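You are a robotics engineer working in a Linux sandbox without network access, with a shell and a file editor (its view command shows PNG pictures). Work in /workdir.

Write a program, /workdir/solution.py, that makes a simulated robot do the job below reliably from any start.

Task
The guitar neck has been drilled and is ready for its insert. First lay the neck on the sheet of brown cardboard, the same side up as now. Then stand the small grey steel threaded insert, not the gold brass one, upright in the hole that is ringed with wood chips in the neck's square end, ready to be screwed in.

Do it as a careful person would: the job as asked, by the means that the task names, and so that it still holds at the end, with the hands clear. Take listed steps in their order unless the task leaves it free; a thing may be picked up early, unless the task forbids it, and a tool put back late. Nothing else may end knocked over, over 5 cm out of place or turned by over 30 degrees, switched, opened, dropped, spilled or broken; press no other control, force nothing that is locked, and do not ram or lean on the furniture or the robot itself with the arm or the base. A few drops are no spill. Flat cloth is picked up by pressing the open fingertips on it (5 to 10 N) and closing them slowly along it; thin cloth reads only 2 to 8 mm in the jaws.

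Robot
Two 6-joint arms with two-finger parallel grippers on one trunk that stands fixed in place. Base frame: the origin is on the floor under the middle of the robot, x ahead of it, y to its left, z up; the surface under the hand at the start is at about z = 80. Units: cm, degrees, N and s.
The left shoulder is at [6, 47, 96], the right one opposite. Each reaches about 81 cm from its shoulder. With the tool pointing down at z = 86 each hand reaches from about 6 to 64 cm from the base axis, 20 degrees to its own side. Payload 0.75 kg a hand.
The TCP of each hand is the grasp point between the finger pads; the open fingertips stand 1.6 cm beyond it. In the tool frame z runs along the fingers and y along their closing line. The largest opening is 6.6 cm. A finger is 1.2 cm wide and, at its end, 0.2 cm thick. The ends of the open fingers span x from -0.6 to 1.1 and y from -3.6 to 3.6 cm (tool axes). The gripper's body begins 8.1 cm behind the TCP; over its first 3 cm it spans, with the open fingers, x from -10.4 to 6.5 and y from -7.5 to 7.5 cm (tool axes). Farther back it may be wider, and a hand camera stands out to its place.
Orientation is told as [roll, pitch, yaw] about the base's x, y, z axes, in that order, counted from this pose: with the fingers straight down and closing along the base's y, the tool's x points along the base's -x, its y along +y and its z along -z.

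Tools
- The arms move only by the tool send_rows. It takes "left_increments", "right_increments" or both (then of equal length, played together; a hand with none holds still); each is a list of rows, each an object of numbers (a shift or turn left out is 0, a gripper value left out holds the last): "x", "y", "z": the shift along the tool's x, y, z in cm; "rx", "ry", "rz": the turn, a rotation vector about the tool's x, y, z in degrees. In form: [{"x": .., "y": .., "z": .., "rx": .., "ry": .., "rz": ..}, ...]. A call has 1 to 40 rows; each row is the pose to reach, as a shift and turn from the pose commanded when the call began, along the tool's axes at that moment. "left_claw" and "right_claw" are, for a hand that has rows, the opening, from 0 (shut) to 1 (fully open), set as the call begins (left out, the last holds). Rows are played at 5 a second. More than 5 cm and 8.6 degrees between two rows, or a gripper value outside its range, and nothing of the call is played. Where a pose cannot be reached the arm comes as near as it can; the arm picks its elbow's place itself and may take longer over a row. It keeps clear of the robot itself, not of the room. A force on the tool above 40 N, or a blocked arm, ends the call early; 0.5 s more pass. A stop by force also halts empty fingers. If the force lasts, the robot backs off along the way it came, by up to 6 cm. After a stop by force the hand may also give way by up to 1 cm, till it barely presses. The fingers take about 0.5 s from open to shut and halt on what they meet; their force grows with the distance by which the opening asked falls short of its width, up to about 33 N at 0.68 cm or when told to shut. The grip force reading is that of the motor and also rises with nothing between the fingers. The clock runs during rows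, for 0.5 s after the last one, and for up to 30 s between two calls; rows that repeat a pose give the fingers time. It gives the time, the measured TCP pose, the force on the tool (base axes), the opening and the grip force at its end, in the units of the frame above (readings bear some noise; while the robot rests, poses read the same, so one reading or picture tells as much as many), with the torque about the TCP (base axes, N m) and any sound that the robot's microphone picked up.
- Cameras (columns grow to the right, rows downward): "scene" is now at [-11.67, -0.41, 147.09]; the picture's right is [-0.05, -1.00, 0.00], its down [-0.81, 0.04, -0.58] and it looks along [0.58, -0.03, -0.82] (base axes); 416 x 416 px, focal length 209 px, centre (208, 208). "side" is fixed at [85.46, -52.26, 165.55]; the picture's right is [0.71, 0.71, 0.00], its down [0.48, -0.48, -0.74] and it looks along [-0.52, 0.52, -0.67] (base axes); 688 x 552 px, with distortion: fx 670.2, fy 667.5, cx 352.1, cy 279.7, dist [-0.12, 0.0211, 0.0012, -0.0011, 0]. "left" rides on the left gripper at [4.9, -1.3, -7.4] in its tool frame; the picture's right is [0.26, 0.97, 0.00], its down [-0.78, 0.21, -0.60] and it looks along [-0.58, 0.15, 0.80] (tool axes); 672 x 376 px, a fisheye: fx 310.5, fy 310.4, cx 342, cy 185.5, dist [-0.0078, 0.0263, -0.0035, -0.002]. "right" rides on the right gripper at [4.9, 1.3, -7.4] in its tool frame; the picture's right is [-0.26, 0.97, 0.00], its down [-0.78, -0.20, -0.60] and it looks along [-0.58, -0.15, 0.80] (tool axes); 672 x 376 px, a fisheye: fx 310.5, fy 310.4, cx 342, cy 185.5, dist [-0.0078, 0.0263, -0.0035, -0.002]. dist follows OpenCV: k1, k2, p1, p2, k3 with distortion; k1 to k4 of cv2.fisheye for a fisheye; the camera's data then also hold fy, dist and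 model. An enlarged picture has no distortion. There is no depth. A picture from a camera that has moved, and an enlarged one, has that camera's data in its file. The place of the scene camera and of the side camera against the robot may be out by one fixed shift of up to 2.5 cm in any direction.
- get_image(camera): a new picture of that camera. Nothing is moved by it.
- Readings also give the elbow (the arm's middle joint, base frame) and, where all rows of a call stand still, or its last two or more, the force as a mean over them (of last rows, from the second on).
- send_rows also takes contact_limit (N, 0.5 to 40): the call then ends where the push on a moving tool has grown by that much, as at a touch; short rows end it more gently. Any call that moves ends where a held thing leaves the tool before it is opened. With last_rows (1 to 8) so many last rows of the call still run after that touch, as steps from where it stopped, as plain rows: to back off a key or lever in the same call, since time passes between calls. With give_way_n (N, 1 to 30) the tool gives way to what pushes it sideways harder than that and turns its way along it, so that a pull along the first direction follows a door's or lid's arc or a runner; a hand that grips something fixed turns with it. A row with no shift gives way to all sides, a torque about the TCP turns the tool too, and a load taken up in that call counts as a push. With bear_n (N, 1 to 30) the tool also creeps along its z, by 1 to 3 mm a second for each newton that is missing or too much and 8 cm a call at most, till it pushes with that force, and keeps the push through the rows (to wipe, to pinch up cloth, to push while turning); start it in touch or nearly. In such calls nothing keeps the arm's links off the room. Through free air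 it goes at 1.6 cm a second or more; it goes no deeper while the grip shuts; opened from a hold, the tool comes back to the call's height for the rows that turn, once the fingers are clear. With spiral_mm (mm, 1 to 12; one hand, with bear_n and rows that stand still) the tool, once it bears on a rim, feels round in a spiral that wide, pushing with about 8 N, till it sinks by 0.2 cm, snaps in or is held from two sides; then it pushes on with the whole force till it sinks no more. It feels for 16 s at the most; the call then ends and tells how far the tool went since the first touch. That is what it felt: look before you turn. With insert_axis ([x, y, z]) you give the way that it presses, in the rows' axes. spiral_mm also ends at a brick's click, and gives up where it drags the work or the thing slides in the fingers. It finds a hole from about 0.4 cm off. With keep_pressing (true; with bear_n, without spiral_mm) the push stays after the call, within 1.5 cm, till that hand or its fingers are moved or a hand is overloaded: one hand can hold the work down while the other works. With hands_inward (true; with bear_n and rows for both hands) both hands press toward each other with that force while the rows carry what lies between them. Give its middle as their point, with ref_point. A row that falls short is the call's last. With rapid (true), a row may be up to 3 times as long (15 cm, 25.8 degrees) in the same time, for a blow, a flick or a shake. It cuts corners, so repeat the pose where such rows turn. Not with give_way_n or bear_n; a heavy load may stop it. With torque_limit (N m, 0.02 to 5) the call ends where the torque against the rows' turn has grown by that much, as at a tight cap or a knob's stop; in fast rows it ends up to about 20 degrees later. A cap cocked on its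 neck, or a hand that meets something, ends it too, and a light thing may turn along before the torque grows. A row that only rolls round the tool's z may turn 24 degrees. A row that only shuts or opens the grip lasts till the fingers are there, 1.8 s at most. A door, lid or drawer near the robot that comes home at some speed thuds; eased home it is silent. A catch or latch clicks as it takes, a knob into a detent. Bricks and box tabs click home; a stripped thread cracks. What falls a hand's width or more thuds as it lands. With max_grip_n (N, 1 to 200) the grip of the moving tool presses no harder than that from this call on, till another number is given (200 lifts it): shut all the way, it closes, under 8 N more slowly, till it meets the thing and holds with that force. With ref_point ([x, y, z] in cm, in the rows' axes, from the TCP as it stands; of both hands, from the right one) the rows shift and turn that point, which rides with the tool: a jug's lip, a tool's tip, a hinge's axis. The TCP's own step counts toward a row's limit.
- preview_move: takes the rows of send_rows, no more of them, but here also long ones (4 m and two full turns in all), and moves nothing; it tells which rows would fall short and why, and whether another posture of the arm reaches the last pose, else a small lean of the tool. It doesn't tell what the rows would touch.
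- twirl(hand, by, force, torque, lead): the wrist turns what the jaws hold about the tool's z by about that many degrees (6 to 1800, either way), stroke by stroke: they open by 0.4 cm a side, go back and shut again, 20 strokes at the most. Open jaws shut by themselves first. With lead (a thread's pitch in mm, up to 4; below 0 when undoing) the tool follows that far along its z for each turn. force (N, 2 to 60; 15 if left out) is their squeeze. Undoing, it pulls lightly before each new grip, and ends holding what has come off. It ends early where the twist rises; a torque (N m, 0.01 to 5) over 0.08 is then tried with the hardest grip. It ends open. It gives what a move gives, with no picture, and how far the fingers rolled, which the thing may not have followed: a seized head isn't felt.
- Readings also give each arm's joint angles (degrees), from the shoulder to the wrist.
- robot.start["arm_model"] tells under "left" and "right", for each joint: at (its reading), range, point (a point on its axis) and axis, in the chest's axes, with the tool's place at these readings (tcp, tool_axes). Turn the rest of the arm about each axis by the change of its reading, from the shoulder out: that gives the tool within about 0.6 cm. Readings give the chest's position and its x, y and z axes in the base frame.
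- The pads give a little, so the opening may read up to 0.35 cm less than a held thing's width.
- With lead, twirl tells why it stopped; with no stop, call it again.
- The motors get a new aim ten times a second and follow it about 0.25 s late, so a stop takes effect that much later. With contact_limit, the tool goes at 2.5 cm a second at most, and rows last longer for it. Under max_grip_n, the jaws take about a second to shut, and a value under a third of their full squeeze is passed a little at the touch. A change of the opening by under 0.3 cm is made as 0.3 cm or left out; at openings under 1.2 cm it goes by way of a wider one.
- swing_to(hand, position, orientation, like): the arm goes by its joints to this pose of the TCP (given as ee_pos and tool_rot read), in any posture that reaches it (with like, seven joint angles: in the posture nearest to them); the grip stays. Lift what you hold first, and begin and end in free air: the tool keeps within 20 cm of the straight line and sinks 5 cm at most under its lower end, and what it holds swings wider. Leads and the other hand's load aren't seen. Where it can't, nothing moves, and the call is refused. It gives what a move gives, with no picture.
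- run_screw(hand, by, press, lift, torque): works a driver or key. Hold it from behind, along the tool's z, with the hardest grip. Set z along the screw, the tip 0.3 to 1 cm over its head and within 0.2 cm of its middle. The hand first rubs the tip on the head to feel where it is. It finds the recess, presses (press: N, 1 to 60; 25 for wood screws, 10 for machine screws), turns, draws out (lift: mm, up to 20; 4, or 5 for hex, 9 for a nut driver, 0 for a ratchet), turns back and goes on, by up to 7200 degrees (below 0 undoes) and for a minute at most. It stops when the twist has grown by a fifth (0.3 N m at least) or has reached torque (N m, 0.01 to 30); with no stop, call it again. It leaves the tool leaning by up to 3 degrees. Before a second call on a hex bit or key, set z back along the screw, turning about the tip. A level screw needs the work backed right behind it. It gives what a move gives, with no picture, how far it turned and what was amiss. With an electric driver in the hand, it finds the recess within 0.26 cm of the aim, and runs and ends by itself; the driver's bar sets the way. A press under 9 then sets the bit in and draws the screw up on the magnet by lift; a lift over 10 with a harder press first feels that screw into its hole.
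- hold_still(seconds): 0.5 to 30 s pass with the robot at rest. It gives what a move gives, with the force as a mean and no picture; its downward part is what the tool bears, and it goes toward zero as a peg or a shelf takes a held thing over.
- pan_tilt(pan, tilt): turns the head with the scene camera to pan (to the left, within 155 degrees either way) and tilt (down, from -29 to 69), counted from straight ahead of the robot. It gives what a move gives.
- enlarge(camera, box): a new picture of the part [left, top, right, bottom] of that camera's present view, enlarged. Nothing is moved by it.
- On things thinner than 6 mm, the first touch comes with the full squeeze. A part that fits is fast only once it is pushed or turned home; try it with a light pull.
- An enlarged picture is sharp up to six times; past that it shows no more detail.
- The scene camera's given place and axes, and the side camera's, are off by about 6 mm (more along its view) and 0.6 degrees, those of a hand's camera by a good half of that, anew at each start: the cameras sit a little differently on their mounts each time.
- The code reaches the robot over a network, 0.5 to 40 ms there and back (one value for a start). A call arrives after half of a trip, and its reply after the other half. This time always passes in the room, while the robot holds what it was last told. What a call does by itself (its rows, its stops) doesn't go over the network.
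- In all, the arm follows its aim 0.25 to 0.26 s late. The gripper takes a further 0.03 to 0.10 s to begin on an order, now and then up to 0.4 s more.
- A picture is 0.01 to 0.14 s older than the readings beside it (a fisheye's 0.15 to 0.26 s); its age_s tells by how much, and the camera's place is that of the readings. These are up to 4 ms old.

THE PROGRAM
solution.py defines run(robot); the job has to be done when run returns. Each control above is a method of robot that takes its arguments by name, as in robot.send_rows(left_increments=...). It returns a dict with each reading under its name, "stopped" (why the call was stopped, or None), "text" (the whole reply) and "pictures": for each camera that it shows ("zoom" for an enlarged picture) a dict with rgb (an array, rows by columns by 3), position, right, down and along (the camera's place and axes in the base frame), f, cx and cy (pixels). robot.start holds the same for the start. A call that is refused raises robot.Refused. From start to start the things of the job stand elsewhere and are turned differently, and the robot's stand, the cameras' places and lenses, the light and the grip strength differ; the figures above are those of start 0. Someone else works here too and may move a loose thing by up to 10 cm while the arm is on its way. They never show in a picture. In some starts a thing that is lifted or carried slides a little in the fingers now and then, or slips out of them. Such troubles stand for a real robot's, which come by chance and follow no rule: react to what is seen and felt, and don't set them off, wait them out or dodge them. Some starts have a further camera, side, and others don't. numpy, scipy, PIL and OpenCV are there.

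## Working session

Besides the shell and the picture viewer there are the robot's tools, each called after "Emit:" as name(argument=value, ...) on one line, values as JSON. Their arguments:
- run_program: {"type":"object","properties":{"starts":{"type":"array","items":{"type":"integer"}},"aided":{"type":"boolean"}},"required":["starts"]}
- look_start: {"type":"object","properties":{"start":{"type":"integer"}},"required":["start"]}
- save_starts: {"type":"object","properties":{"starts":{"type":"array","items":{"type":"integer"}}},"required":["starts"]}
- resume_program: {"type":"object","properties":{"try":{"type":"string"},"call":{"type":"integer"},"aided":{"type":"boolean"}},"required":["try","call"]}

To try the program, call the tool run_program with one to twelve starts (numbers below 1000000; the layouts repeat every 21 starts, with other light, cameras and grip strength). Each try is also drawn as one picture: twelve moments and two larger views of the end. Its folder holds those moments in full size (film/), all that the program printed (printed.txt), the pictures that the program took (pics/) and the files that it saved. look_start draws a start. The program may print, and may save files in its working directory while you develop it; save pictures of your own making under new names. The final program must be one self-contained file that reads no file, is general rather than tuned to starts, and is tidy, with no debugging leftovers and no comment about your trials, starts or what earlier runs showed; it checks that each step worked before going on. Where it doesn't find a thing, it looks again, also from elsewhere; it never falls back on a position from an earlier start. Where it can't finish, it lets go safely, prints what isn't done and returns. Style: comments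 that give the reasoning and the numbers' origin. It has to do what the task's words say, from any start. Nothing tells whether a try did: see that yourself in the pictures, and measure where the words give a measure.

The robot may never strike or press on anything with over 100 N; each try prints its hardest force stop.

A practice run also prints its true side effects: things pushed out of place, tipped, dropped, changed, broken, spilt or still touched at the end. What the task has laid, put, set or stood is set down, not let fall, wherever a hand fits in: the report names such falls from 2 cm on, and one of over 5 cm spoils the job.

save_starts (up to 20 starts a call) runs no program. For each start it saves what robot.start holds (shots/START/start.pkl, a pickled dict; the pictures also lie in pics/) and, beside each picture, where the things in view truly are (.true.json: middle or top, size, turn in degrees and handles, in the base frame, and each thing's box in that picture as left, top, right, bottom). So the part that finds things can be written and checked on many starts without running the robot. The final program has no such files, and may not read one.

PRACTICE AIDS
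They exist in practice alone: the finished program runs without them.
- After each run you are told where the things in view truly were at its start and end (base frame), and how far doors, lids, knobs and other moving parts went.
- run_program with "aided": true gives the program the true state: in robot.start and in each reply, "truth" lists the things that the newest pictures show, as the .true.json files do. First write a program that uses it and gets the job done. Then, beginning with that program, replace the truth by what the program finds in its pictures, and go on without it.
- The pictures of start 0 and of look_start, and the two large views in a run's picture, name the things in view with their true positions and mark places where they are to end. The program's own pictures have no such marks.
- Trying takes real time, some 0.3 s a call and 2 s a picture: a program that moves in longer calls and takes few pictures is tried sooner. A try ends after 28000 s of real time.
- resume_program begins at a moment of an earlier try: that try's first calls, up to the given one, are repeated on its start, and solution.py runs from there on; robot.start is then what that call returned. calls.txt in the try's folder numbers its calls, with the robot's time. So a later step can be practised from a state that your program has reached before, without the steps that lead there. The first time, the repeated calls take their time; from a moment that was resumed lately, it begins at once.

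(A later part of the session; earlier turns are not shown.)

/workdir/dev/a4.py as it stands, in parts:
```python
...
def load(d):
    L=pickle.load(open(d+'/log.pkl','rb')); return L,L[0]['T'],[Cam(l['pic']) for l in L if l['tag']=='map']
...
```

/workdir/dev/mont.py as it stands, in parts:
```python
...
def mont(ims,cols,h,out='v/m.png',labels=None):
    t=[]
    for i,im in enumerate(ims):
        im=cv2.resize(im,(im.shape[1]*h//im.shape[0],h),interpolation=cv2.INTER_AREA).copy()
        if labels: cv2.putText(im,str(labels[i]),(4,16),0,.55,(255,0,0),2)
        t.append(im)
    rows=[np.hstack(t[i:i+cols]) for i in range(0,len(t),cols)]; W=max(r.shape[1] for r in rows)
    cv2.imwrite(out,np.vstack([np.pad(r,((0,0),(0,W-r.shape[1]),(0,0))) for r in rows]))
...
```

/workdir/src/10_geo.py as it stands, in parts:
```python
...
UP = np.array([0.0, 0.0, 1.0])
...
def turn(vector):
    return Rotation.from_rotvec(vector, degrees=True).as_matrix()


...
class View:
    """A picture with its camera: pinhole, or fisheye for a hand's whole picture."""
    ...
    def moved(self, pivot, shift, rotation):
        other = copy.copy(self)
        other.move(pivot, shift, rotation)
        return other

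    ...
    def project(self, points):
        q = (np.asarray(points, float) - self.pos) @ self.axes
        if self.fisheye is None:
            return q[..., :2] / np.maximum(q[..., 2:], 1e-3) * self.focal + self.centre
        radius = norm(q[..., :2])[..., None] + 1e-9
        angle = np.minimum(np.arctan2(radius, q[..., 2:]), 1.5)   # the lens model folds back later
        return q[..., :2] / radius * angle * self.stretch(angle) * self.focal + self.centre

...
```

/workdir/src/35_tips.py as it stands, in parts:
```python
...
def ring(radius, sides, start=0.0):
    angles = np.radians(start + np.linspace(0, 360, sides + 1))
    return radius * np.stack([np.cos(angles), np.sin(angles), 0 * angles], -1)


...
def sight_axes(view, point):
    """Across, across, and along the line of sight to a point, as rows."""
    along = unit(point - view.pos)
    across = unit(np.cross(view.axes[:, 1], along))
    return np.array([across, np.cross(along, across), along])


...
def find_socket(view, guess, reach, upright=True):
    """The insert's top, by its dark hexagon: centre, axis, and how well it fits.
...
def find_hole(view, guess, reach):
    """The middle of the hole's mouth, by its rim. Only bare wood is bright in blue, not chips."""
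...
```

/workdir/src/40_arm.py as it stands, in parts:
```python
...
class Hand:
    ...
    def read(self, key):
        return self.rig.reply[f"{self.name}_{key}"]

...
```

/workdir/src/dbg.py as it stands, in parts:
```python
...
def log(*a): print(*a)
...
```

Emit:
run_program(starts=[3], aided=true)

```text
start 3: the program ran to its end; ended at 104 s after 64 calls; force stops 0; side effects: none; picture: runs/022_start3/film.png
truly, at the start (base frame, cm): guitar neck middle [31.5, -18.4, 81.3], turned -90.0 degrees; cardboard sheet middle [55.5, 5.5, 80.2], turned 90.0 degrees; steel threaded insert middle [46.5, -3.5, 81.0], turned 90.0 degrees; neck heel hole top [31.5, 8.0, 80.9], turned -90.0 degrees; brass threaded insert middle [46.5, 6.5, 81.0], turned 90.0 degrees; right bench drawer middle [42.2, -13.0, 67.8], slid to 0.0 (shut 0.0, open 34.0)
truly, at the end (base frame, cm): guitar neck middle [51.8, 1.4, 81.7], turned -91.0 degrees; cardboard sheet middle [55.4, 5.5, 80.2], turned 90.0 degrees; steel threaded insert middle [46.3, -3.5, 81.0], turned 90.0 degrees; neck heel hole top [52.2, 27.8, 81.3], turned -91.0 degrees; mahogany trial block middle [35.0, 65.0, 81.4], turned -90.0 degrees; plywood board middle [62.6, -55.1, 97.8], turned -90.0 degrees; drill press switch middle [56.7, -54.3, 133.2], turned to -25.0 degrees (shut -25.0, open 25.0); grip mat middle [63.5, -56.5, 97.2], its own corners [[50.2, -36.0, 97.2], [50.2, -76.1, 97.2], [71.0, -77.3, 97.2], [80.0, -36.0, 97.2]], 100% lying open; drill chuck middle [65.0, -55.0, 118.1], turned to 0.0 degrees (shut 0.0, open 360.0); long hex key middle [48.3, 70.0, 81.0], turned -90.0 degrees; drill press table middle [64.5, -55.6, 95.4], slid to 0.0 (shut 0.0, open 4.0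); quill lock lever middle [63.9, -47.4, 128.0], turned to 70.0 degrees (shut 0.0, open 70.0); vise jaw middle [20.8, 83.0, 85.8], slid to 8.0 (shut 0.0, open 9.0); drill quill middle [65.0, -55.0, 128.9], slid to 0.0 (shut 0.0, open 6.0)
truly, parts that move: right bench drawer slides from 0 (shut) to 340 (open) mm: 0 at the start, 0 to 0 on the way, 0 at the end; vise jaw slides from 0 (shut) to 90 (open) mm: 80 at the start, 80 to 80 on the way, 80 at the end; left bench drawer slides from 0 (shut) to 340 (open) mm: 0 at the start, 0 to 0 on the way, 0 at the end; drill press switch turns from -25 (shut) to 25 (open) degrees: -25 at the start, -25 to -25 on the way, -25 at the end; drill chuck turns from 0 (shut) to 360 (open) degrees: 0 at the start, 0 to 0 on the way, 0 at the end; drill press table slides from 0 (shut) to 40 (open) mm: 0 at the start, 0 to 0 on the way, 0 at the end; quill lock lever turns from 0 (shut) to 70 (open) degrees: 70 at the start, 70 to 70 on the way, 70 at the end; drill quill slides from 0 (shut) to 60 (open) mm: 0 at the start, 0 to 0 on the way, 0 at the end
001 [np.int64(10), np.int64(22)]
grip [('left', 6.6, 0.0, array([35.76, 21.1 , 91.49])), ('right', 6.6, 0.0, array([ 39.09, -15.67,  94.49]))]
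   left at [30.6  10.3  90.02] miss [0.01 0.1  0.02] [ 0.   -0.1   0.24] F [-8.6, 11.7, -0.1] 6.6
   right at [ 30.94 -31.3   90.17] miss [ 0.22 -0.    0.17] [ 0.13 -0.44  0.03] F [14.3, 6.5, -2.7] 6.6
left locate 0.52 [-0.43 -0.09  0.35] [-0.12 -0.12 -0.07]
right locate 0.75 [-1.27  4.31  1.72] [-0.53 -0.68 -0.38]
   left at [30.68 10.17 84.33] miss [ 0.08 -0.03  0.13] [-0.3  -0.29 -0.09] F [0.9, -2.3, 6.5] 6.6
   right at [ 30.85 -31.34  84.37] miss [ 0.12 -0.04  0.17] [-0.21 -0.47  0.23] F [2.7, -1.6, 8.0] 6.6
   right at [ 30.82 -31.25  84.23] miss [0.1  0.04 0.03] [ 0.29 -0.39 -0.04] F [2.8, 1.7, 7.3] 6.6
   left at [30.64 10.16 80.59] miss [ 0.04 -0.04 -0.01] [-0.01 -0.19  0.1 ] F [2.1, -2.4, 5.0] 6.6
   right at [ 30.7  -31.38  80.55] miss [-0.03 -0.08 -0.05] [-0.12  0.06  0.05] F [2.8, -1.4, 5.7] 6.6
grip [('left', 5.52, 33.3, array([30.62, 10.15, 80.57])), ('right', 4.37, 32.8, array([ 30.72, -31.39,  80.52]))]
   left at [30.53 10.24 83.34] miss [-0.07  0.04 -0.26] [ 0.    0.01 -0.23] F [-0.1, -2.2, -11.7] 5.52
   right at [ 30.6  -31.23  83.39] miss [-0.13  0.07 -0.21] [-0.12  0.34  0.26] F [-1.6, 1.9, -14.7] 4.37
   left at [51.24 29.39 83.41] miss [-0.06 -0.16 -0.19] [ 0.43  0.01 -0.64] F [-17.4, 3.0, -1.8] 5.52
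   right at [ 50.93 -12.07  82.6 ] miss [-0.37 -0.12 -1.  ] [-0.72  0.81  0.63] F [-23.9, -12.7, -2.4] 4.37
   left at [51.45 29.68 80.81] miss [0.15 0.13 0.31] [ 0.02 -0.28 -0.4 ] F [4.9, -1.1, 12.5] 5.52
   right at [ 51.27 -11.84  81.08] miss [-0.03  0.11  0.58] [-0.01  0.16  0.36] F [2.7, -0.2, 15.7] 4.37
grip [('left', 6.6, 0.1, array([51.35, 29.7 , 80.43])), ('right', 6.54, 0.1, array([ 51.55, -11.95,  80.85]))]
   left at [51.34 29.64 85.17] miss [0.04 0.09 0.17] [0.4  0.02 0.06] F [-1.3, 1.3, -8.0] 6.6
   right at [ 51.55 -12.18  84.99] miss [ 0.25 -0.23 -0.01] [-0.12 -0.14 -0.05] F [2.6, 1.0, -7.9] 6.57
   left at [51.36 29.69 94.16] miss [0.02 0.05 0.16] [0.3  0.   0.11] F [-0.6, 0.2, -7.7] 6.6
   right at [ 51.68 -12.19  94.02] miss [ 0.08 -0.08  0.02] [-0.3  -0.08  0.17] F [-3.3, -2.8, -10.0] 6.57
survey neck [51.69 27.07] -90.66932627145673 sheet [54.61  4.57] 89.5 steel [45.55 -4.25] [array([45.55, -4.25]), array([45.58,  5.72])] 1.0068490744482463
TRUTH end [('guitar', [51.8, 1.4, 81.7], -91.0, 0), ('steel', [46.3, -3.5, 81.0], 90.0, 0), ('neck', [52.2, 27.8, 81.3], -91.0, None)]
```

View /workdir/runs/022_start3/film.png

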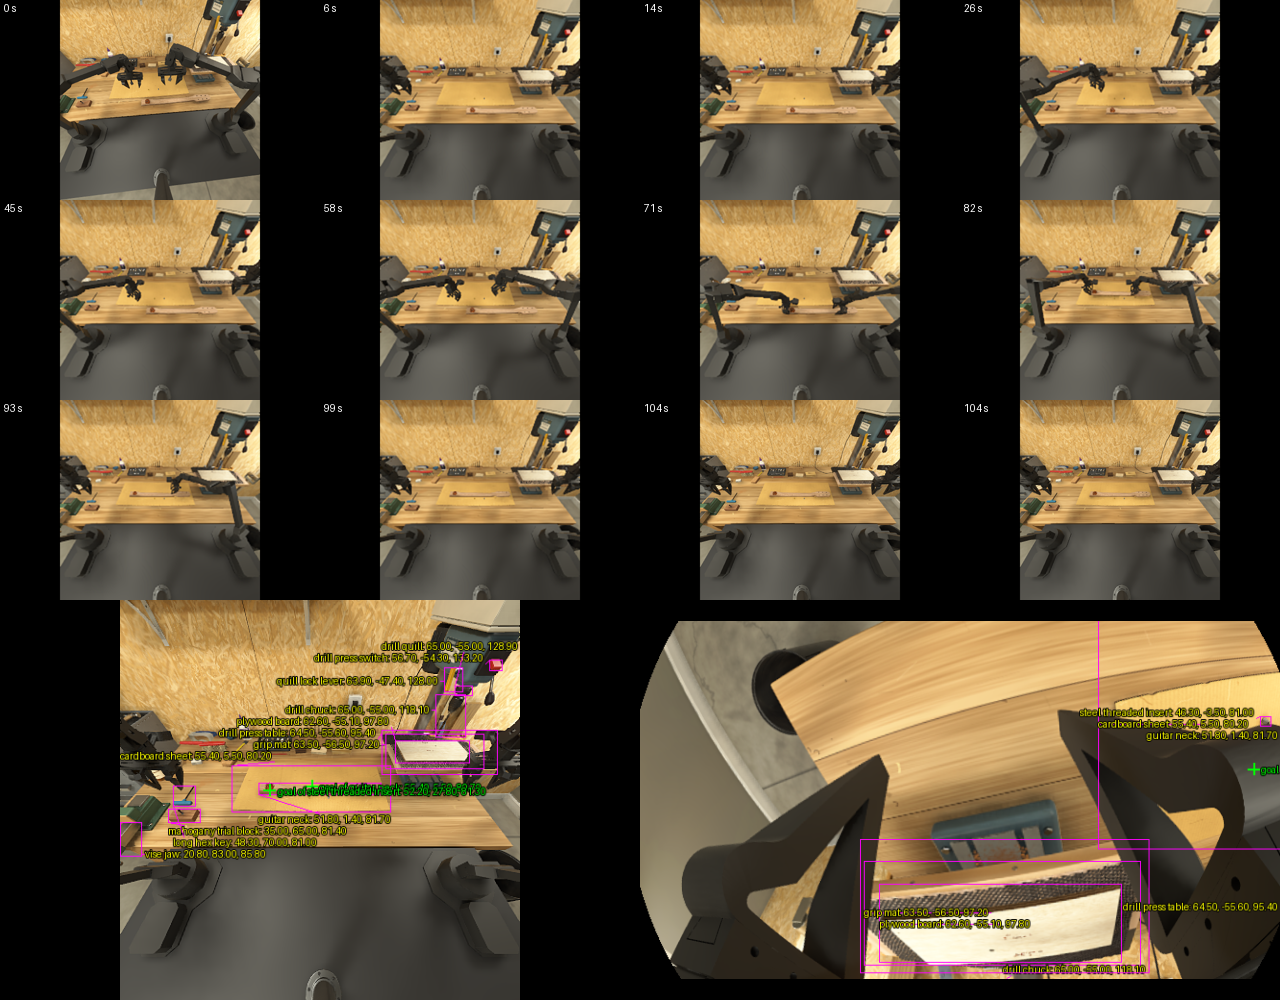

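```bash
cd /workdir; head -30 runs/022_start3/printed.txt; cat dev/mont.py
```

```text
survey neck [30.61  7.2 ] -89.82115578088737 sheet [54.8  4.6] 90.0 steel [45.67 -4.25] [array([45.71,  5.69]), array([45.67, -4.25])] 1.021819581213885
grip [('left', 6.6, 0.1, array([ 26.74,  48.04, 107.86]))]
   left at [39.68 24.57 94.39] miss [ 0.18 -0.03 -0.01] [-0.08 -0.3  -0.23] F [-11.5, 9.5, -2.6] 6.6
left seat [-0.11 -0.13  0.37] 0.63
left locate 0.42 [ 0.65 -2.74 -1.09] [-0.9  -1.35 -0.04]
the left hand's picture does not match the map
   left at [41.48 19.64 97.41] miss [-0.02  0.04  0.01] [-0.1   0.2   0.06] F [-13.9, 11.6, -5.0] 6.6
left seat [-0.06 -0.12  0.33] 0.63
left locate 0.34 [ 0.4  -2.81 -1.07] [-0.95 -1.32 -0.09]
the left hand's picture does not match the map
   left at [36.62 22.52 91.38] miss [ 0.12 -0.08 -0.02] [-0.19 -0.23  0.16] F [13.4, -10.2, -0.5] 6.6
left seat [-0.08 -0.14  0.29] 0.58
left locate 0.45 [ 0.46 -2.45 -1.36] [-0.82 -1.44 -0.05]
grip [('right', 6.6, 0.0, array([ 26.63, -47.96, 107.88]))]
   right at [ 39.47 -15.36  94.37] miss [-0.03  0.04 -0.03] [-0.14  0.   -0.01] F [-14.6, -14.7, -5.4] 6.6
right seat [-0.01 -0.14 -0.2 ] 0.71
right locate 0.62 [-2.82 -3.77 -2.44] [-0.55 -0.39  0.11]
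plan 1.2477176844065334 [51.3  26.55] -90.00000000000001 [np.int64(10), np.int64(22)]
grip [('left', 6.6, 0.0, array([35.76, 21.1 , 91.49])), ('right', 6.6, 0.0, array([ 39.09, -15.67,  94.49]))]
   left at [30.6  10.3  90.02] miss [0.01 0.1  0.02] [ 0.   -0.1   0.24] F [-8.6, 11.7, -0.1] 6.6
   right at [ 30.94 -31.3   90.17] miss [ 0.22 -0.    0.17] [ 0.13 -0.44  0.03] F [14.3, 6.5, -2.7] 6.6
left locate 0.52 [-0.43 -0.09  0.35] [-0.12 -0.12 -0.07]
right locate 0.75 [-1.27  4.31  1.72] [-0.53 -0.68 -0.38]
   left at [30.68 10.17 84.33] miss [ 0.08 -0.03  0.13] [-0.3  -0.29 -0.09] F [0.9, -2.3, 6.5] 6.6
   right at [ 30.85 -31.34  84.37] miss [ 0.12 -0.04  0.17] [-0.21 -0.47  0.23] F [2.7, -1.6, 8.0] 6.6
   right at [ 30.82 -31.25  84.23] miss [0.1  0.04 0.03] [ 0.29 -0.39 -0.04] F [2.8, 1.7, 7.3] 6.6
   left at [30.64 10.16 80.59] miss [ 0.04 -0.04 -0.01] [-0.01 -0.19  0.1 ] F [2.1, -2.4, 5.0] 6.6
   right at [ 30.7  -31.38  80.55] miss [-0.03 -0.08 -0.05] [-0.12  0.06  0.05] F [2.8, -1.4, 5.7] 6.6
grip [('left', 5.52, 33.3, array([30.62, 10.15, 80.57])), ('right', 4.37, 32.8, array([ 30.72, -31.39,  80.52]))]
   left at [30.53 10.24 83.34] miss [-0.07  0.04 -0.26] [ 0.    0.01 -0.23] F [-0.1, -2.2, -11.7] 5.52
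import sys,pickle,glob,cv2,numpy as np
def mont(ims,cols,h,out='v/m.png',labels=None):
    t=[]
    for i,im in enumerate(ims):
        im=cv2.resize(im,(im.shape[1]*h//im.shape[0],h),interpolation=cv2.INTER_AREA).copy()
        if labels: cv2.putText(im,str(labels[i]),(4,16),0,.55,(255,0,0),2)
        t.append(im)
    rows=[np.hstack(t[i:i+cols]) for i in range(0,len(t),cols)]; W=max(r.shape[1] for r in rows)
    cv2.imwrite(out,np.vstack([np.pad(r,((0,0),(0,W-r.shape[1]),(0,0))) for r in rows]))
if __name__=='__main__':
    f=sorted(glob.glob('runs/*/log.pkl'))[-1] if sys.argv[1]=='-' else sys.argv[1]+'/log.pkl'
    L=[l for l in pickle.load(open(f,'rb')) if len(sys.argv)<5 or l['tag'] in sys.argv[4].split(',')]
    mont([l['pic']['rgb'][:,:,::-1] for l in L],int(sys.argv[2]),int(sys.argv[3]),labels=[l['tag'] for l in L])
```

```bash
cd /workdir; python3 dev/mont.py - 3 300 left,right
```

```text
(no output)
```

View /workdir/v/m.png

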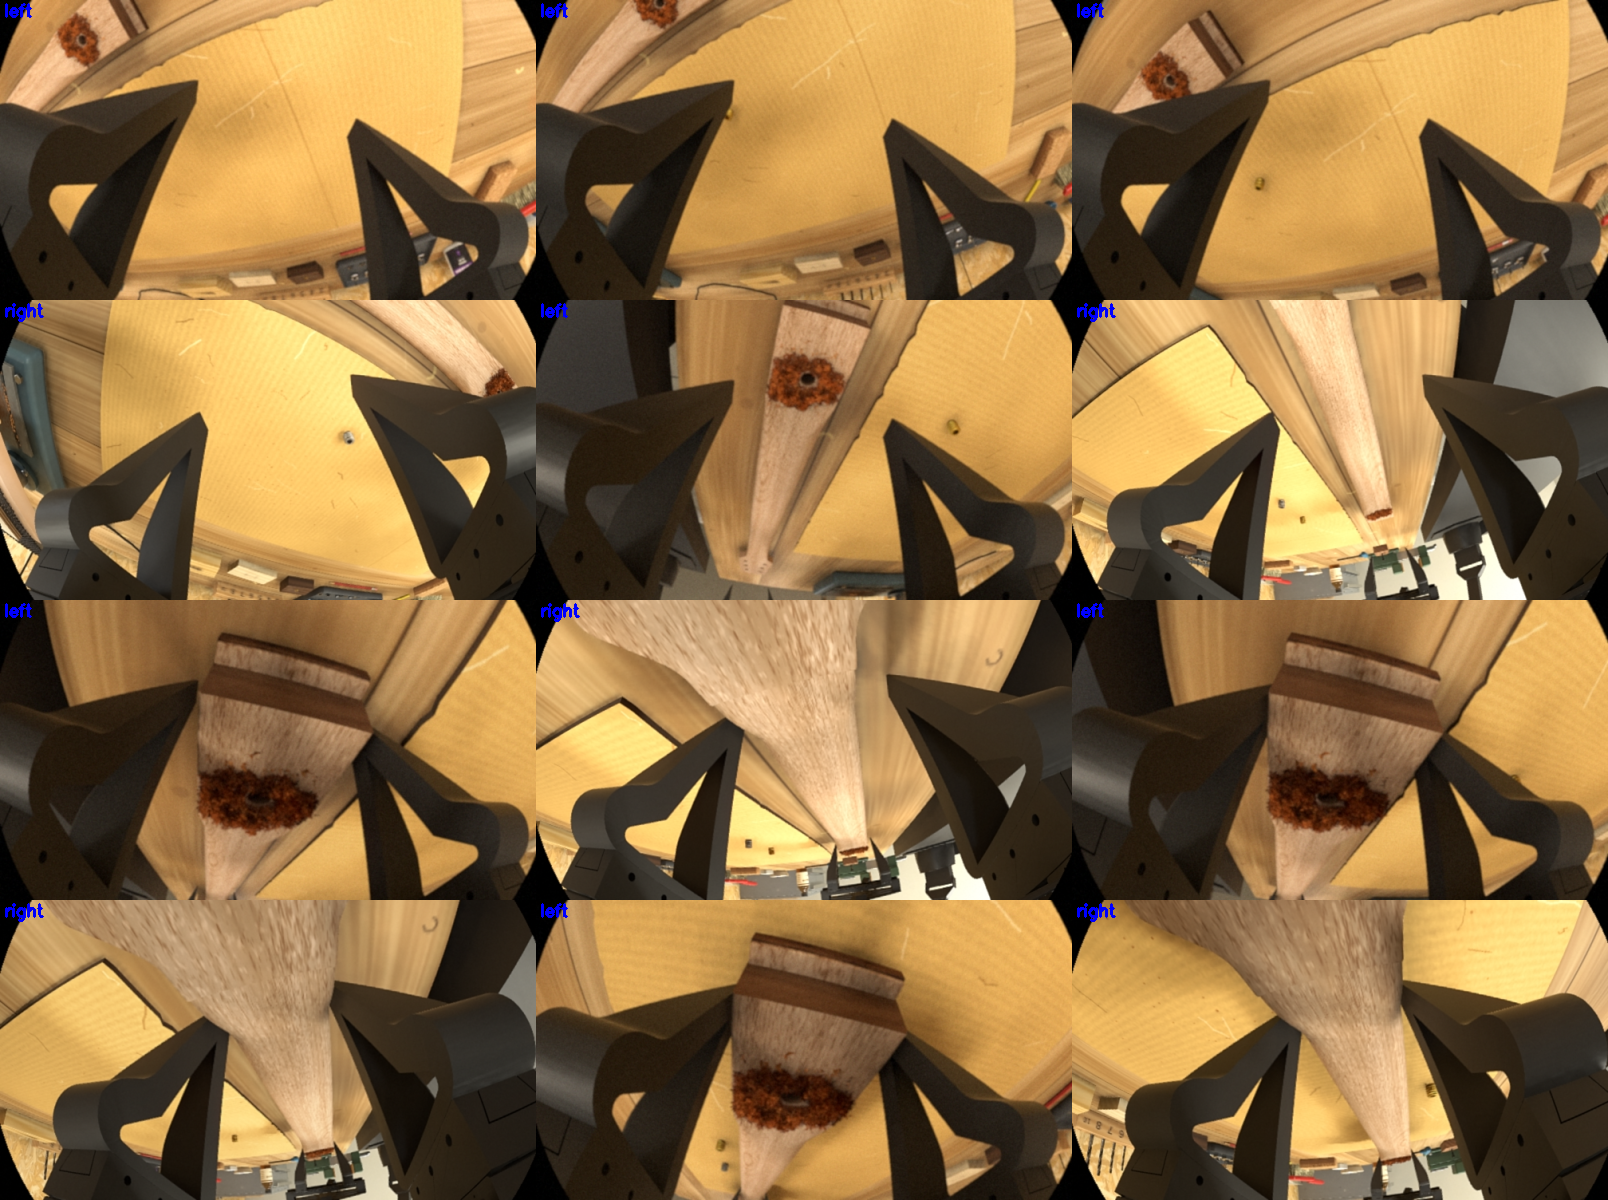

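```bash
cd /workdir; cat dev/base.py | head -150; python3 - <<'E'
import pickle
for r in ('012','014','015','016'):
    L=pickle.load(open(f'runs/{r}_start3/log.pkl','rb'))
    print(r,len(L)); 
    print([ (l.get('tag'), 'pic' in l) for l in L][:80]); print(L[-1].keys())
E
```

```text
import numpy as np, cv2, pickle
from scipy.spatial.transform import Rotation as Rot
DOWN=np.diag([-1.,1.,-1.])
def rot_of(rpy): return Rot.from_euler('xyz',rpy,degrees=True).as_matrix()@DOWN
def rpy_of(R): return Rot.from_matrix(R@DOWN.T).as_euler('xyz',degrees=True)
def turn(v): return Rot.from_rotvec(np.radians(v)).as_matrix()
def rotvec(R): return np.degrees(Rot.from_matrix(R).as_rotvec())
def unit(v): v=np.asarray(v,float); return v/np.linalg.norm(v,axis=-1,keepdims=True)
def tool(azim,lean):
    "tool leaning so that the fingers point toward azimuth azim; camera underneath"
    return turn([0,0,azim])@turn([0,-lean,0])@DOWN
class Cam:
    def __init__(s,p):
        s.rgb=p.get('rgb'); s.pos=np.array(p['position'],float)
        u,_,vt=np.linalg.svd(np.array([p['right'],p['down'],p['along']],float).T); s.R=u@vt
        s.f=np.array([p['f'],p.get('fy',p['f'])]); s.c=np.array([p['cx'],p['cy']])
        s.model=p.get('model'); s.dist=np.array(p.get('dist',[0,0,0,0]),float)
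    def pix(s,q):
        q=np.asarray(q,float); r=np.hypot(q[...,0],q[...,1])+1e-12
        if s.model=='fisheye':
            t=np.arctan2(r,q[...,2]); k=s.dist
            g=t*(1+k[0]*t**2+k[1]*t**4+k[2]*t**6+k[3]*t**8)/r
            return q[...,:2]*g[...,None]*s.f+s.c
        xy=q[...,:2]/np.maximum(q[...,2:],1e-6)
        if s.model=='radial':
            k=s.dist; x,y=xy[...,0],xy[...,1]; r2=x*x+y*y; g=1+k[0]*r2+k[1]*r2**2+k[4]*r2**3
            xy=np.stack([x*g+2*k[2]*x*y+k[3]*(r2+2*x*x),y*g+k[2]*(r2+2*y*y)+2*k[3]*x*y],-1)
        return xy*s.f+s.c
    def project(s,P): return s.pix((np.asarray(P,float)-s.pos)@s.R)
    def dirs(s,uv):
        xy=(np.asarray(uv,float)-s.c)/s.f
        if s.model=='fisheye':
            d=np.hypot(xy[...,0],xy[...,1])+1e-12; t=d.copy(); k=s.dist
            for _ in range(8): t=d/(1+k[0]*t**2+k[1]*t**4+k[2]*t**6+k[3]*t**8)
            return np.concatenate([xy*(np.sin(t)/d)[...,None],np.cos(t)[...,None]],-1)
        return unit(np.concatenate([xy,np.ones_like(xy[...,:1])],-1))
    def ray(s,uv): return s.dirs(uv)@s.R.T
    def on_plane(s,uv,z):
        d=s.ray(uv); return s.pos+d*((z-s.pos[2])/d[...,2:])
def pose(r,h): return np.array(r[h+'_ee_pos']),rot_of(r[h+'_tool_rot'])
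def truth(r): return {t['name']:t for t in r['truth']}
class Dev:
    def __init__(s,robot):
        s.robot=robot; s.r=robot.start; s.cmd={h:pose(s.r,h) for h in('left','right')}; s.log=[]
    def swing(s,h,p,R):
        s.r=s.robot.swing_to(hand=h,position=[float(x) for x in p],orientation=[float(x) for x in rpy_of(R)]); s.cmd[h]=(np.array(p,float),R); s.say('swing',h)
    def move(s,h,p,R=None,step=2.5,hold=1,claw=None,**kw):
        p0,R0=s.cmd[h]; R=R0 if R is None else R; p=np.array(p,float)
        d=R0.T@(p-p0); w=rotvec(R0.T@R); n=int(max(1,np.ceil(np.linalg.norm(d)/step),np.ceil(np.linalg.norm(w)/7)))
        rows=[dict(zip(['x','y','z','rx','ry','rz'],[float(v) for v in np.r_[d,w]*min(1,(i+1)/n)])) for i in range(n+hold)]
        kw[h+'_increments']=rows
        if claw is not None: kw[h+'_claw']=claw
        s.r=s.robot.send_rows(**kw); s.cmd[h]=(p,R); s.say('move',h)
    def say(s,tag,h):
        p,R=pose(s.r,h); c,Rc=s.cmd[h]
        print(tag,h,'t',s.r['time_s'],'p',p,'err',np.round(p-c,2),np.round(rotvec(R@Rc.T),1),'F',s.r[h+'_wrist_force'],'op',s.r[h+'_opening'],s.r[h+'_grasp_force'],s.r['stopped'] or '',[ (k,v) for k,v in s.r.items() if 'reach' in k])
    def pic(s,c,box=None,tag=''):
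        if box is not None:
            H,W=s.robot.start['pictures'][c]['rgb'].shape[:2] if c in s.robot.start['pictures'] else {'left':(376,672),'right':(376,672),'scene':(416,416),'side':(552,688)}[c]
            box=np.array(box,float); box[::2]+=max(0,-box[0])-max(0,box[2]-W); box[1::2]+=max(0,-box[1])-max(0,box[3]-H)
        r=s.robot.get_image(camera=c) if box is None else s.robot.enlarge(camera=c,box=[int(b) for b in box])
        p=r['pictures'][c if box is None else 'zoom']
        s.log.append(dict(tag=tag,cam=c,box=box,pic=p,r={k:v for k,v in s.r.items() if k!='pictures'},own={k:v for k,v in r.items() if k!='pictures'})); return Cam(p)
    def save(s): pickle.dump(s.log,open('log.pkl','wb'))
class Kin:
    def __init__(s,start,h):
        m=start['arm_model'][h]; k=[0,1,3,4,5,6]; o=np.array(start['chest position'])
        s.at=np.array(m['at'])[k]; s.pt=np.array(m['point'])[k]+o; s.ax=unit(np.array(m['axis'])[k]); s.rng=np.array(m['range'])[k]
        s.p=np.array(m['tcp'])+o; u,_,vt=np.linalg.svd(np.array(m['tool_axes']).T); s.R=u@vt
    def fk(s,q):
        R=np.eye(3); t=np.zeros(3); A=[]; P=[]
        for a,p,d in zip(s.ax,s.pt,q-s.at):
            A.append(R@a); P.append(R@p+t); Q=turn(a*d); t=t+R@(p-Q@p); R=R@Q
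        p=R@s.p+t; A=np.array(A); J=np.vstack([np.radians(np.cross(A,p-np.array(P))).T,A.T])
        return p,R@s.R,J
    def ik(s,p,R,q):
        q=np.array(q,float)
        for _ in range(60):
            p1,R1,J=s.fk(q); e=np.r_[p-p1,rotvec(R@R1.T)]
            if np.abs(e).max()<1e-4: break
            d=np.linalg.solve(J.T@J+1e-6*np.eye(6),J.T@e); q+=d*min(1,15/np.abs(d).max())
        return q
def joints(r,h): return np.array(r[h+'_joint angles'])[[0,1,3,4,5,6]]
class Arm:
    def __init__(s,D,h):
        s.D=D; s.h=h; s.K=Kin(D.robot.start,h); s.bias=np.zeros((2,6)); s.way=np.ones(6); s.shoulder=s.K.pt[1]
    def pose(s): return pose(s.D.r,s.h)
    def q(s): return s.K.ik(*s.pose(),joints(s.D.r,s.h))
    def lag(s,q,way):
        p,R,_=s.K.fk(q); r=np.hypot(*(p-20*R[:,2]-s.shoulder)[:2])
        lo=np.array([-.17,.25,-.02,-.15,-.12,-.1]); hi=np.array([.19,.85+.033*r,.75,.15,.3,.2])
        return np.where(way>0,lo+s.bias[0],hi+s.bias[1])
    def rows(s,p,R,step=2.5,hold=1):
        p0,R0=s.pose(); w=rotvec(R@R0.T); n=int(max(1,np.ceil(np.linalg.norm(p-p0)/step),np.ceil(np.linalg.norm(w)/5)))
        q=s.q(); cp,cR=s.D.cmd[s.h]; rows=[]; v0=np.zeros(6); s.q0=q; last=q.copy(); s.moved=np.zeros(6,bool)
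        for i in range(1,n+1):
            q=s.K.ik(p0+(p-p0)*i/n,turn(w*i/n)@R0,q); d=q-last; big=np.abs(d)>np.array([.03,.08,.12,.08,.08,.1])
            s.way=np.where(big,np.sign(d),s.way); last=np.where(big,q,last); s.moved|=big
            P,Q,_=s.K.fk(q-s.lag(q,s.way)); v=np.r_[cR.T@(P-cp),rotvec(cR.T@Q)]; m=int(max(np.linalg.norm((v-v0)[:3])/4.8,np.linalg.norm((v-v0)[3:])/8.3))+1
            rows+=[dict(zip(['x','y','z','rx','ry','rz'],map(float,v0+(v-v0)*(k+1)/m))) for k in range(m)]; v0=v
        s.goal=q; s.next=(P,Q); s.line=[(cp+cR@np.array([r['x'],r['y'],r['z']]),cR@turn([r['rx'],r['ry'],r['rz']])) for r in [dict(x=0,y=0,z=0,rx=0,ry=0,rz=0)]+rows]
        return rows+[rows[-1]]*hold
    def move(s,p,R=None,step=2.5,hold=1,claw=None,learn=True,**kw):
        p=np.array(p,float); R=s.R if R is None else R; s.R=R
        kw[s.h+'_increments']=s.rows(p,R,step,hold)
        if claw is not None: kw[s.h+'_claw']=claw
        s.D.r=s.D.robot.send_rows(**kw); s.D.cmd[s.h]=s.next
        if s.D.r['stopped']:
            import re; k=min(int(re.search(r'row (\d+)',s.D.r['stopped']).group(1)),len(s.line)-1); a,b=s.line[k-1][0],s.line[k][0]; u=unit(b-a)
            s.D.cmd[s.h]=(a+u*((s.pose()[0]-a)@u),s.line[k][1])
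        elif learn:
            e=np.clip(s.q()-s.goal,-1,1)*.8*s.moved; s.bias[0]+=e*(s.way>0); s.bias[1]+=e*(s.way<0)
        P,Q=s.pose(); print("mv",P,'e',np.round(P-p,2),np.round(rotvec(Q@R.T),1),'F',s.D.r[s.h+'_wrist_force'],s.D.r[s.h+'_opening'],s.D.r[s.h+'_grasp_force'],(s.D.r['stopped'] or '')[:60])
    def settle(s,p,R=None,tol=.05,n=5,**kw):
        for i in range(n):
            s.move(p,R,**kw); e=s.pose()[0]-p
            if np.hypot(e[0],e[1])<tol and abs(e[2])<2*tol: break
    def grip(s,claw,n=5,**kw):
        kw[s.h+'_increments']=[{}]*n; kw[s.h+'_claw']=claw; s.D.r=s.D.robot.send_rows(**kw); print('grip',s.D.r[s.h+'_opening'],s.D.r[s.h+'_grasp_force'],s.pose()[0],s.D.r['stopped'])
012 15
[('above', True), ('at', True), ('held', True), ('lifted', True), ('overhole', True), ('aligned', True), ('aligned', True), ('down', True), ('down', True), ('down', True), ('down', True), ('down', True), ('down', True), ('open', True), ('up', True)]
dict_keys(['tag', 'cam', 'box', 'pic', 'r', 'own'])
014 12
[('(0, 1.2)[ 0.07  1.37 -0.07]', True), ('(0, 0.4)[ 0.03  0.53 -0.24]', True), ('(0, 0.2)[ 0.18  0.32 -0.1 ]', True), ('(0, 0.1)[ 0.03  0.22 -0.21]', True), ('(0, 0)[ 0.04  0.15 -0.23]', True), ('(0, -0.1)[ 0.16  0.01 -0.08]', True), ('(0, -0.2)[ 0.1  -0.11 -0.14]', True), ('(0, -0.4)[ 0.17 -0.39 -0.07]', True), ('(0.1, 0)[ 0.19  0.05 -0.09]', True), ('(0.2, 0)[ 0.25  0.08 -0.09]', True), ('(-0.1, 0)[-0.14  0.21 -0.17]', True), ('(-0.2, 0)[-0.06  0.17 -0.16]', True)]
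dict_keys(['tag', 'cam', 'box', 'pic', 'r', 'own'])
015 12
[('regrip', True), ('press(0, 0)', True), ('press(0, 1.2)', True), ('press(0, 0)', True), ('press(0, 0.1)', True), ('  open', True), ('press(0, 0.2)', True), ('  open', True), ('press(0, 0.3)', True), ('  open', True), ('press(0, 0.45)', True), ('  open', True)]
dict_keys(['tag', 'cam', 'box', 'pic', 'r', 'own'])
016 24
[('lifted', True), ('  above(0, 0.15)', True), ('  touch', True), ('  open', True), ('lifted', True), ('  above(0, -0.15)', True), ('  touch', True), ('  open', True), ('lifted', True), ('  above(0.15, 0)', True), ('  touch', True), ('  open', True), ('lifted', True), ('  above(-0.15, 0)', True), ('  touch', True), ('  open', True), ('lifted', True), ('  above(0, 0.25)', True), ('  touch', True), ('  open', True), ('lifted', True), ('  above(0, 0.35)', True), ('  touch', True), ('  open', True)]
dict_keys(['tag', 'cam', 'box', 'pic', 'r', 'own'])
```

```bash
cd /workdir; python3 dev/mont.py runs/012_start3 5 330; cat dev/e4.py | head -60
```

```text
def run(robot):
    np.set_printoptions(precision=2,suppress=True,linewidth=200)
    D=Dev(robot); T=truth(robot.start); s=np.array(T['steel threaded insert']['centre']); hole=np.array(T['neck heel hole']['top'])
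    D.swing('right',[30,-30,105],tool(0,0)); A=Arm(D,'left')
    def st(): t=truth(D.log[-1]['own']).get('steel threaded insert'); print('TRUTH',t and (t['centre'],t['tilt'],t['yaw'])); return t
    D.swing('left',s+[0,0,12],tool(-50,22)); A.R=tool(-50,22); A.grip(.45)
    dp=np.array([-.43,-.75,-.1]); dR=turn([.27,-3.1,-1.1])
    for i in range(3):
        d=s-A.shoulder; R=tool(np.degrees(np.arctan2(d[1],d[0])),np.degrees(np.arcsin((np.hypot(d[0],d[1])-57.5)/21))); Rt=R; R=dR.T@R
        g=s+[0,0,.15]-Rt@[.55,.14,1.4]-dp
        A.move(g+[0,0,5],R); A.move(g+[0,0,2],R); D.pic('left',[270,0,420,150],'above'); n=np.array(st()['centre'])
        if np.linalg.norm(n-s)<.3: break
        s=n
    A.move(g+[0,0,.8],R); A.move(g+[0,0,.2],R); D.pic('left',[290,70,400,180],'at')
    A.grip(0,8,max_grip_n=20); c=D.pic('left',[290,70,400,180],'held'); st()
    A.move(g+[0,0,6]); D.pic('left',[290,70,400,180],'lifted'); assert st()['centre'][2]>83
    A.move(hole+[0,0,7]); A.move(hole+(g-s)+[0,0,4.5]); A.move(hole+(g-s)+[0,0,3.9]); D.pic('left',[290,70,400,180],'overhole'); st()
    for i in range(2):
        t=np.array(truth(D.log[-1]['own'])['steel threaded insert']['centre']); p=A.pose()[0]+(hole-t)*[1,1,0]; A.settle(p-[0,0,.3],n=3);  D.pic('left',[290,70,400,180],'aligned'); st()
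    t=np.array(truth(D.log[-1]['own'])['steel threaded insert']['centre']); p=A.pose()[0]+(hole-t)*[1,1,0]
    for i in range(6):
        p=p-[0,0,.3]; A.move(p,learn=False); D.pic('left',[290,70,400,180],'down'); st()
        if A.pose()[0][2]-p[2]>.45: break
    A.grip(.45); D.pic('left',[290,70,400,180],'open'); st(); A.move(p+[0,0,4]); D.pic('left',[270,0,420,150],'up'); st()
    D.save()
```

View /workdir/v/m.png

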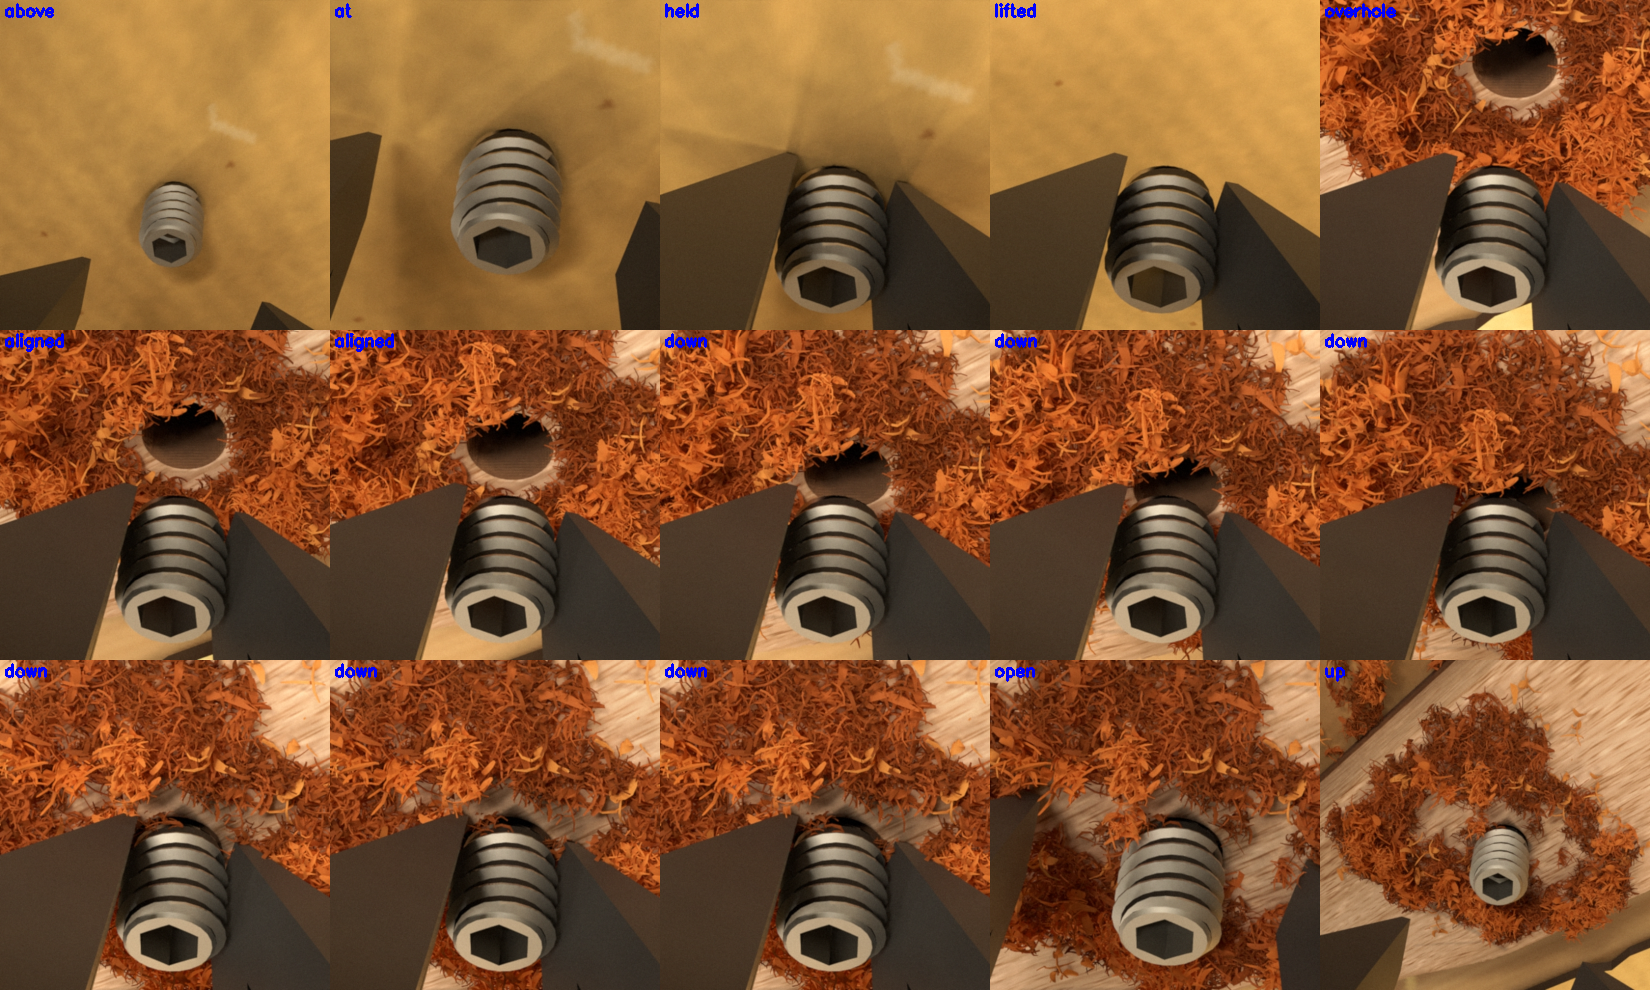

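```bash
cd /workdir; cat > dev/t3.py <<'E'
import pickle,sys,time,os
sys.path.insert(0,'dev')
exec(open('src/10_geo.py').read()+open('src/35_tips.py').read())
from mont import mont
np.set_printoptions(precision=2,suppress=True,linewidth=200)
dp=np.array([-.43,-.75,-.1]); dR=turn([.27,-3.1,-1.1]); ims=[]
def draw(im,v,line,c):
    cv2.polylines(im,[np.round(v.project(line)*16).astype(np.int32)],False,c,1,cv2.LINE_AA,4)
for l in pickle.load(open(f'runs/{sys.argv[1]}_start3/log.pkl','rb')):
    v=View(l['pic']).moved(np.array(l['r']['left_ee_pos']),dp,dR); T={t['name']:t for t in l['own']['truth']}
    im=v.rgb[:,:,::-1].copy(); out=[l['tag'][:10]]
    if 'steel threaded insert' in T:
        s=T['steel threaded insert']; g=np.array(s['centre'])+[0,0,.65]; t=time.time()
        top,axis,r=find_socket(v,g,.6); out+=['sock',(top-g)@sight_axes(v,g).T,np.degrees(axis[:2]),s['tilt'],round(float(r),2),round(time.time()-t,1)]
        R=turn(np.degrees(np.cross(UP,axis)))
        draw(im,v,top+ring(.3,36)@R.T,(0,255,0)); draw(im,v,top+ring(.47,36)@R.T,(0,255,0)); draw(im,v,top+ring(.6,36)@R.T-axis*.3,(0,255,255)); draw(im,v,top+ring(.5,36)@R.T-axis*1.3,(0,255,255))
    if 'neck heel hole' in T and l['tag'] in('overhole','aligned','down') or 'above(' in l['tag']:
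        g=np.array(T['neck heel hole']['top'])+[0,0,1.8]; c,r=find_hole(v,g,.6); out+=['hole',(c-g)@sight_axes(v,g).T,round(float(r),2)]
        draw(im,v,c+ring(.55,36),(255,255,0))
    print(*out); ims.append(im)
mont(ims[:12],4,420)
E
python3 dev/t3.py 012
```

```text
above sock [-0.05  0.08 -0.2 ] [-0.28  0.19] 0 0.76 0.1
at sock [-0.06  0.05 -0.22] [ 0.01 -0.33] 0 0.81 0.1
held sock [-0.09  0.09 -0.21] [-0.39  0.  ] 0 0.9 0.1
lifted sock [-0.08  0.21 -0.19] [-0.61 -0.1 ] 0 0.78 0.1
overhole sock [ 0.04 -0.03 -0.21] [-0.48  0.12] 1 0.94 0.2 hole [ 0.09 -0.1   0.28] 0.58
aligned sock [ 0.13  0.01 -0.17] [-0.43  0.12] 1 0.94 0.1 hole [ 0.11 -0.01  0.22] 0.55
aligned sock [ 0.09  0.01 -0.25] [-0.4   0.26] 1 0.94 0.2 hole [ 0.11 -0.1   0.28] 0.53
down sock [ 0.09 -0.02 -0.19] [-0.28  0.3 ] 1 0.94 0.1 hole [ 0.09 -0.04  0.25] 0.46
down sock [ 0.05  0.   -0.16] [-0.27  0.27] 1 0.95 0.2 hole [ 0.07 -0.05  0.24] 0.29
down sock [ 0.08 -0.04 -0.21] [-0.26  0.29] 1 0.95 0.2 hole [-0.03 -0.46  0.2 ] 0.14
down sock [ 0.09  0.03 -0.23] [0.52 0.69] 1 0.94 0.1 hole [ 0.06 -0.01  0.  ] 0.3
down sock [ 0.07 -0.   -0.14] [0.38 0.81] 1 0.94 0.1 hole [ 0.06 -0.02 -0.06] 0.27
down sock [ 0.12 -0.01 -0.17] [0.34 0.97] 2 0.95 0.1 hole [ 0.11 -0.02 -0.22] 0.26
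open sock [ 0.1   0.01 -0.21] [-0.32 -0.27] 0 0.89 0.1
up sock [ 0.11  0.02 -0.09] [-0.25 -0.37] 0 0.88 0.1
```

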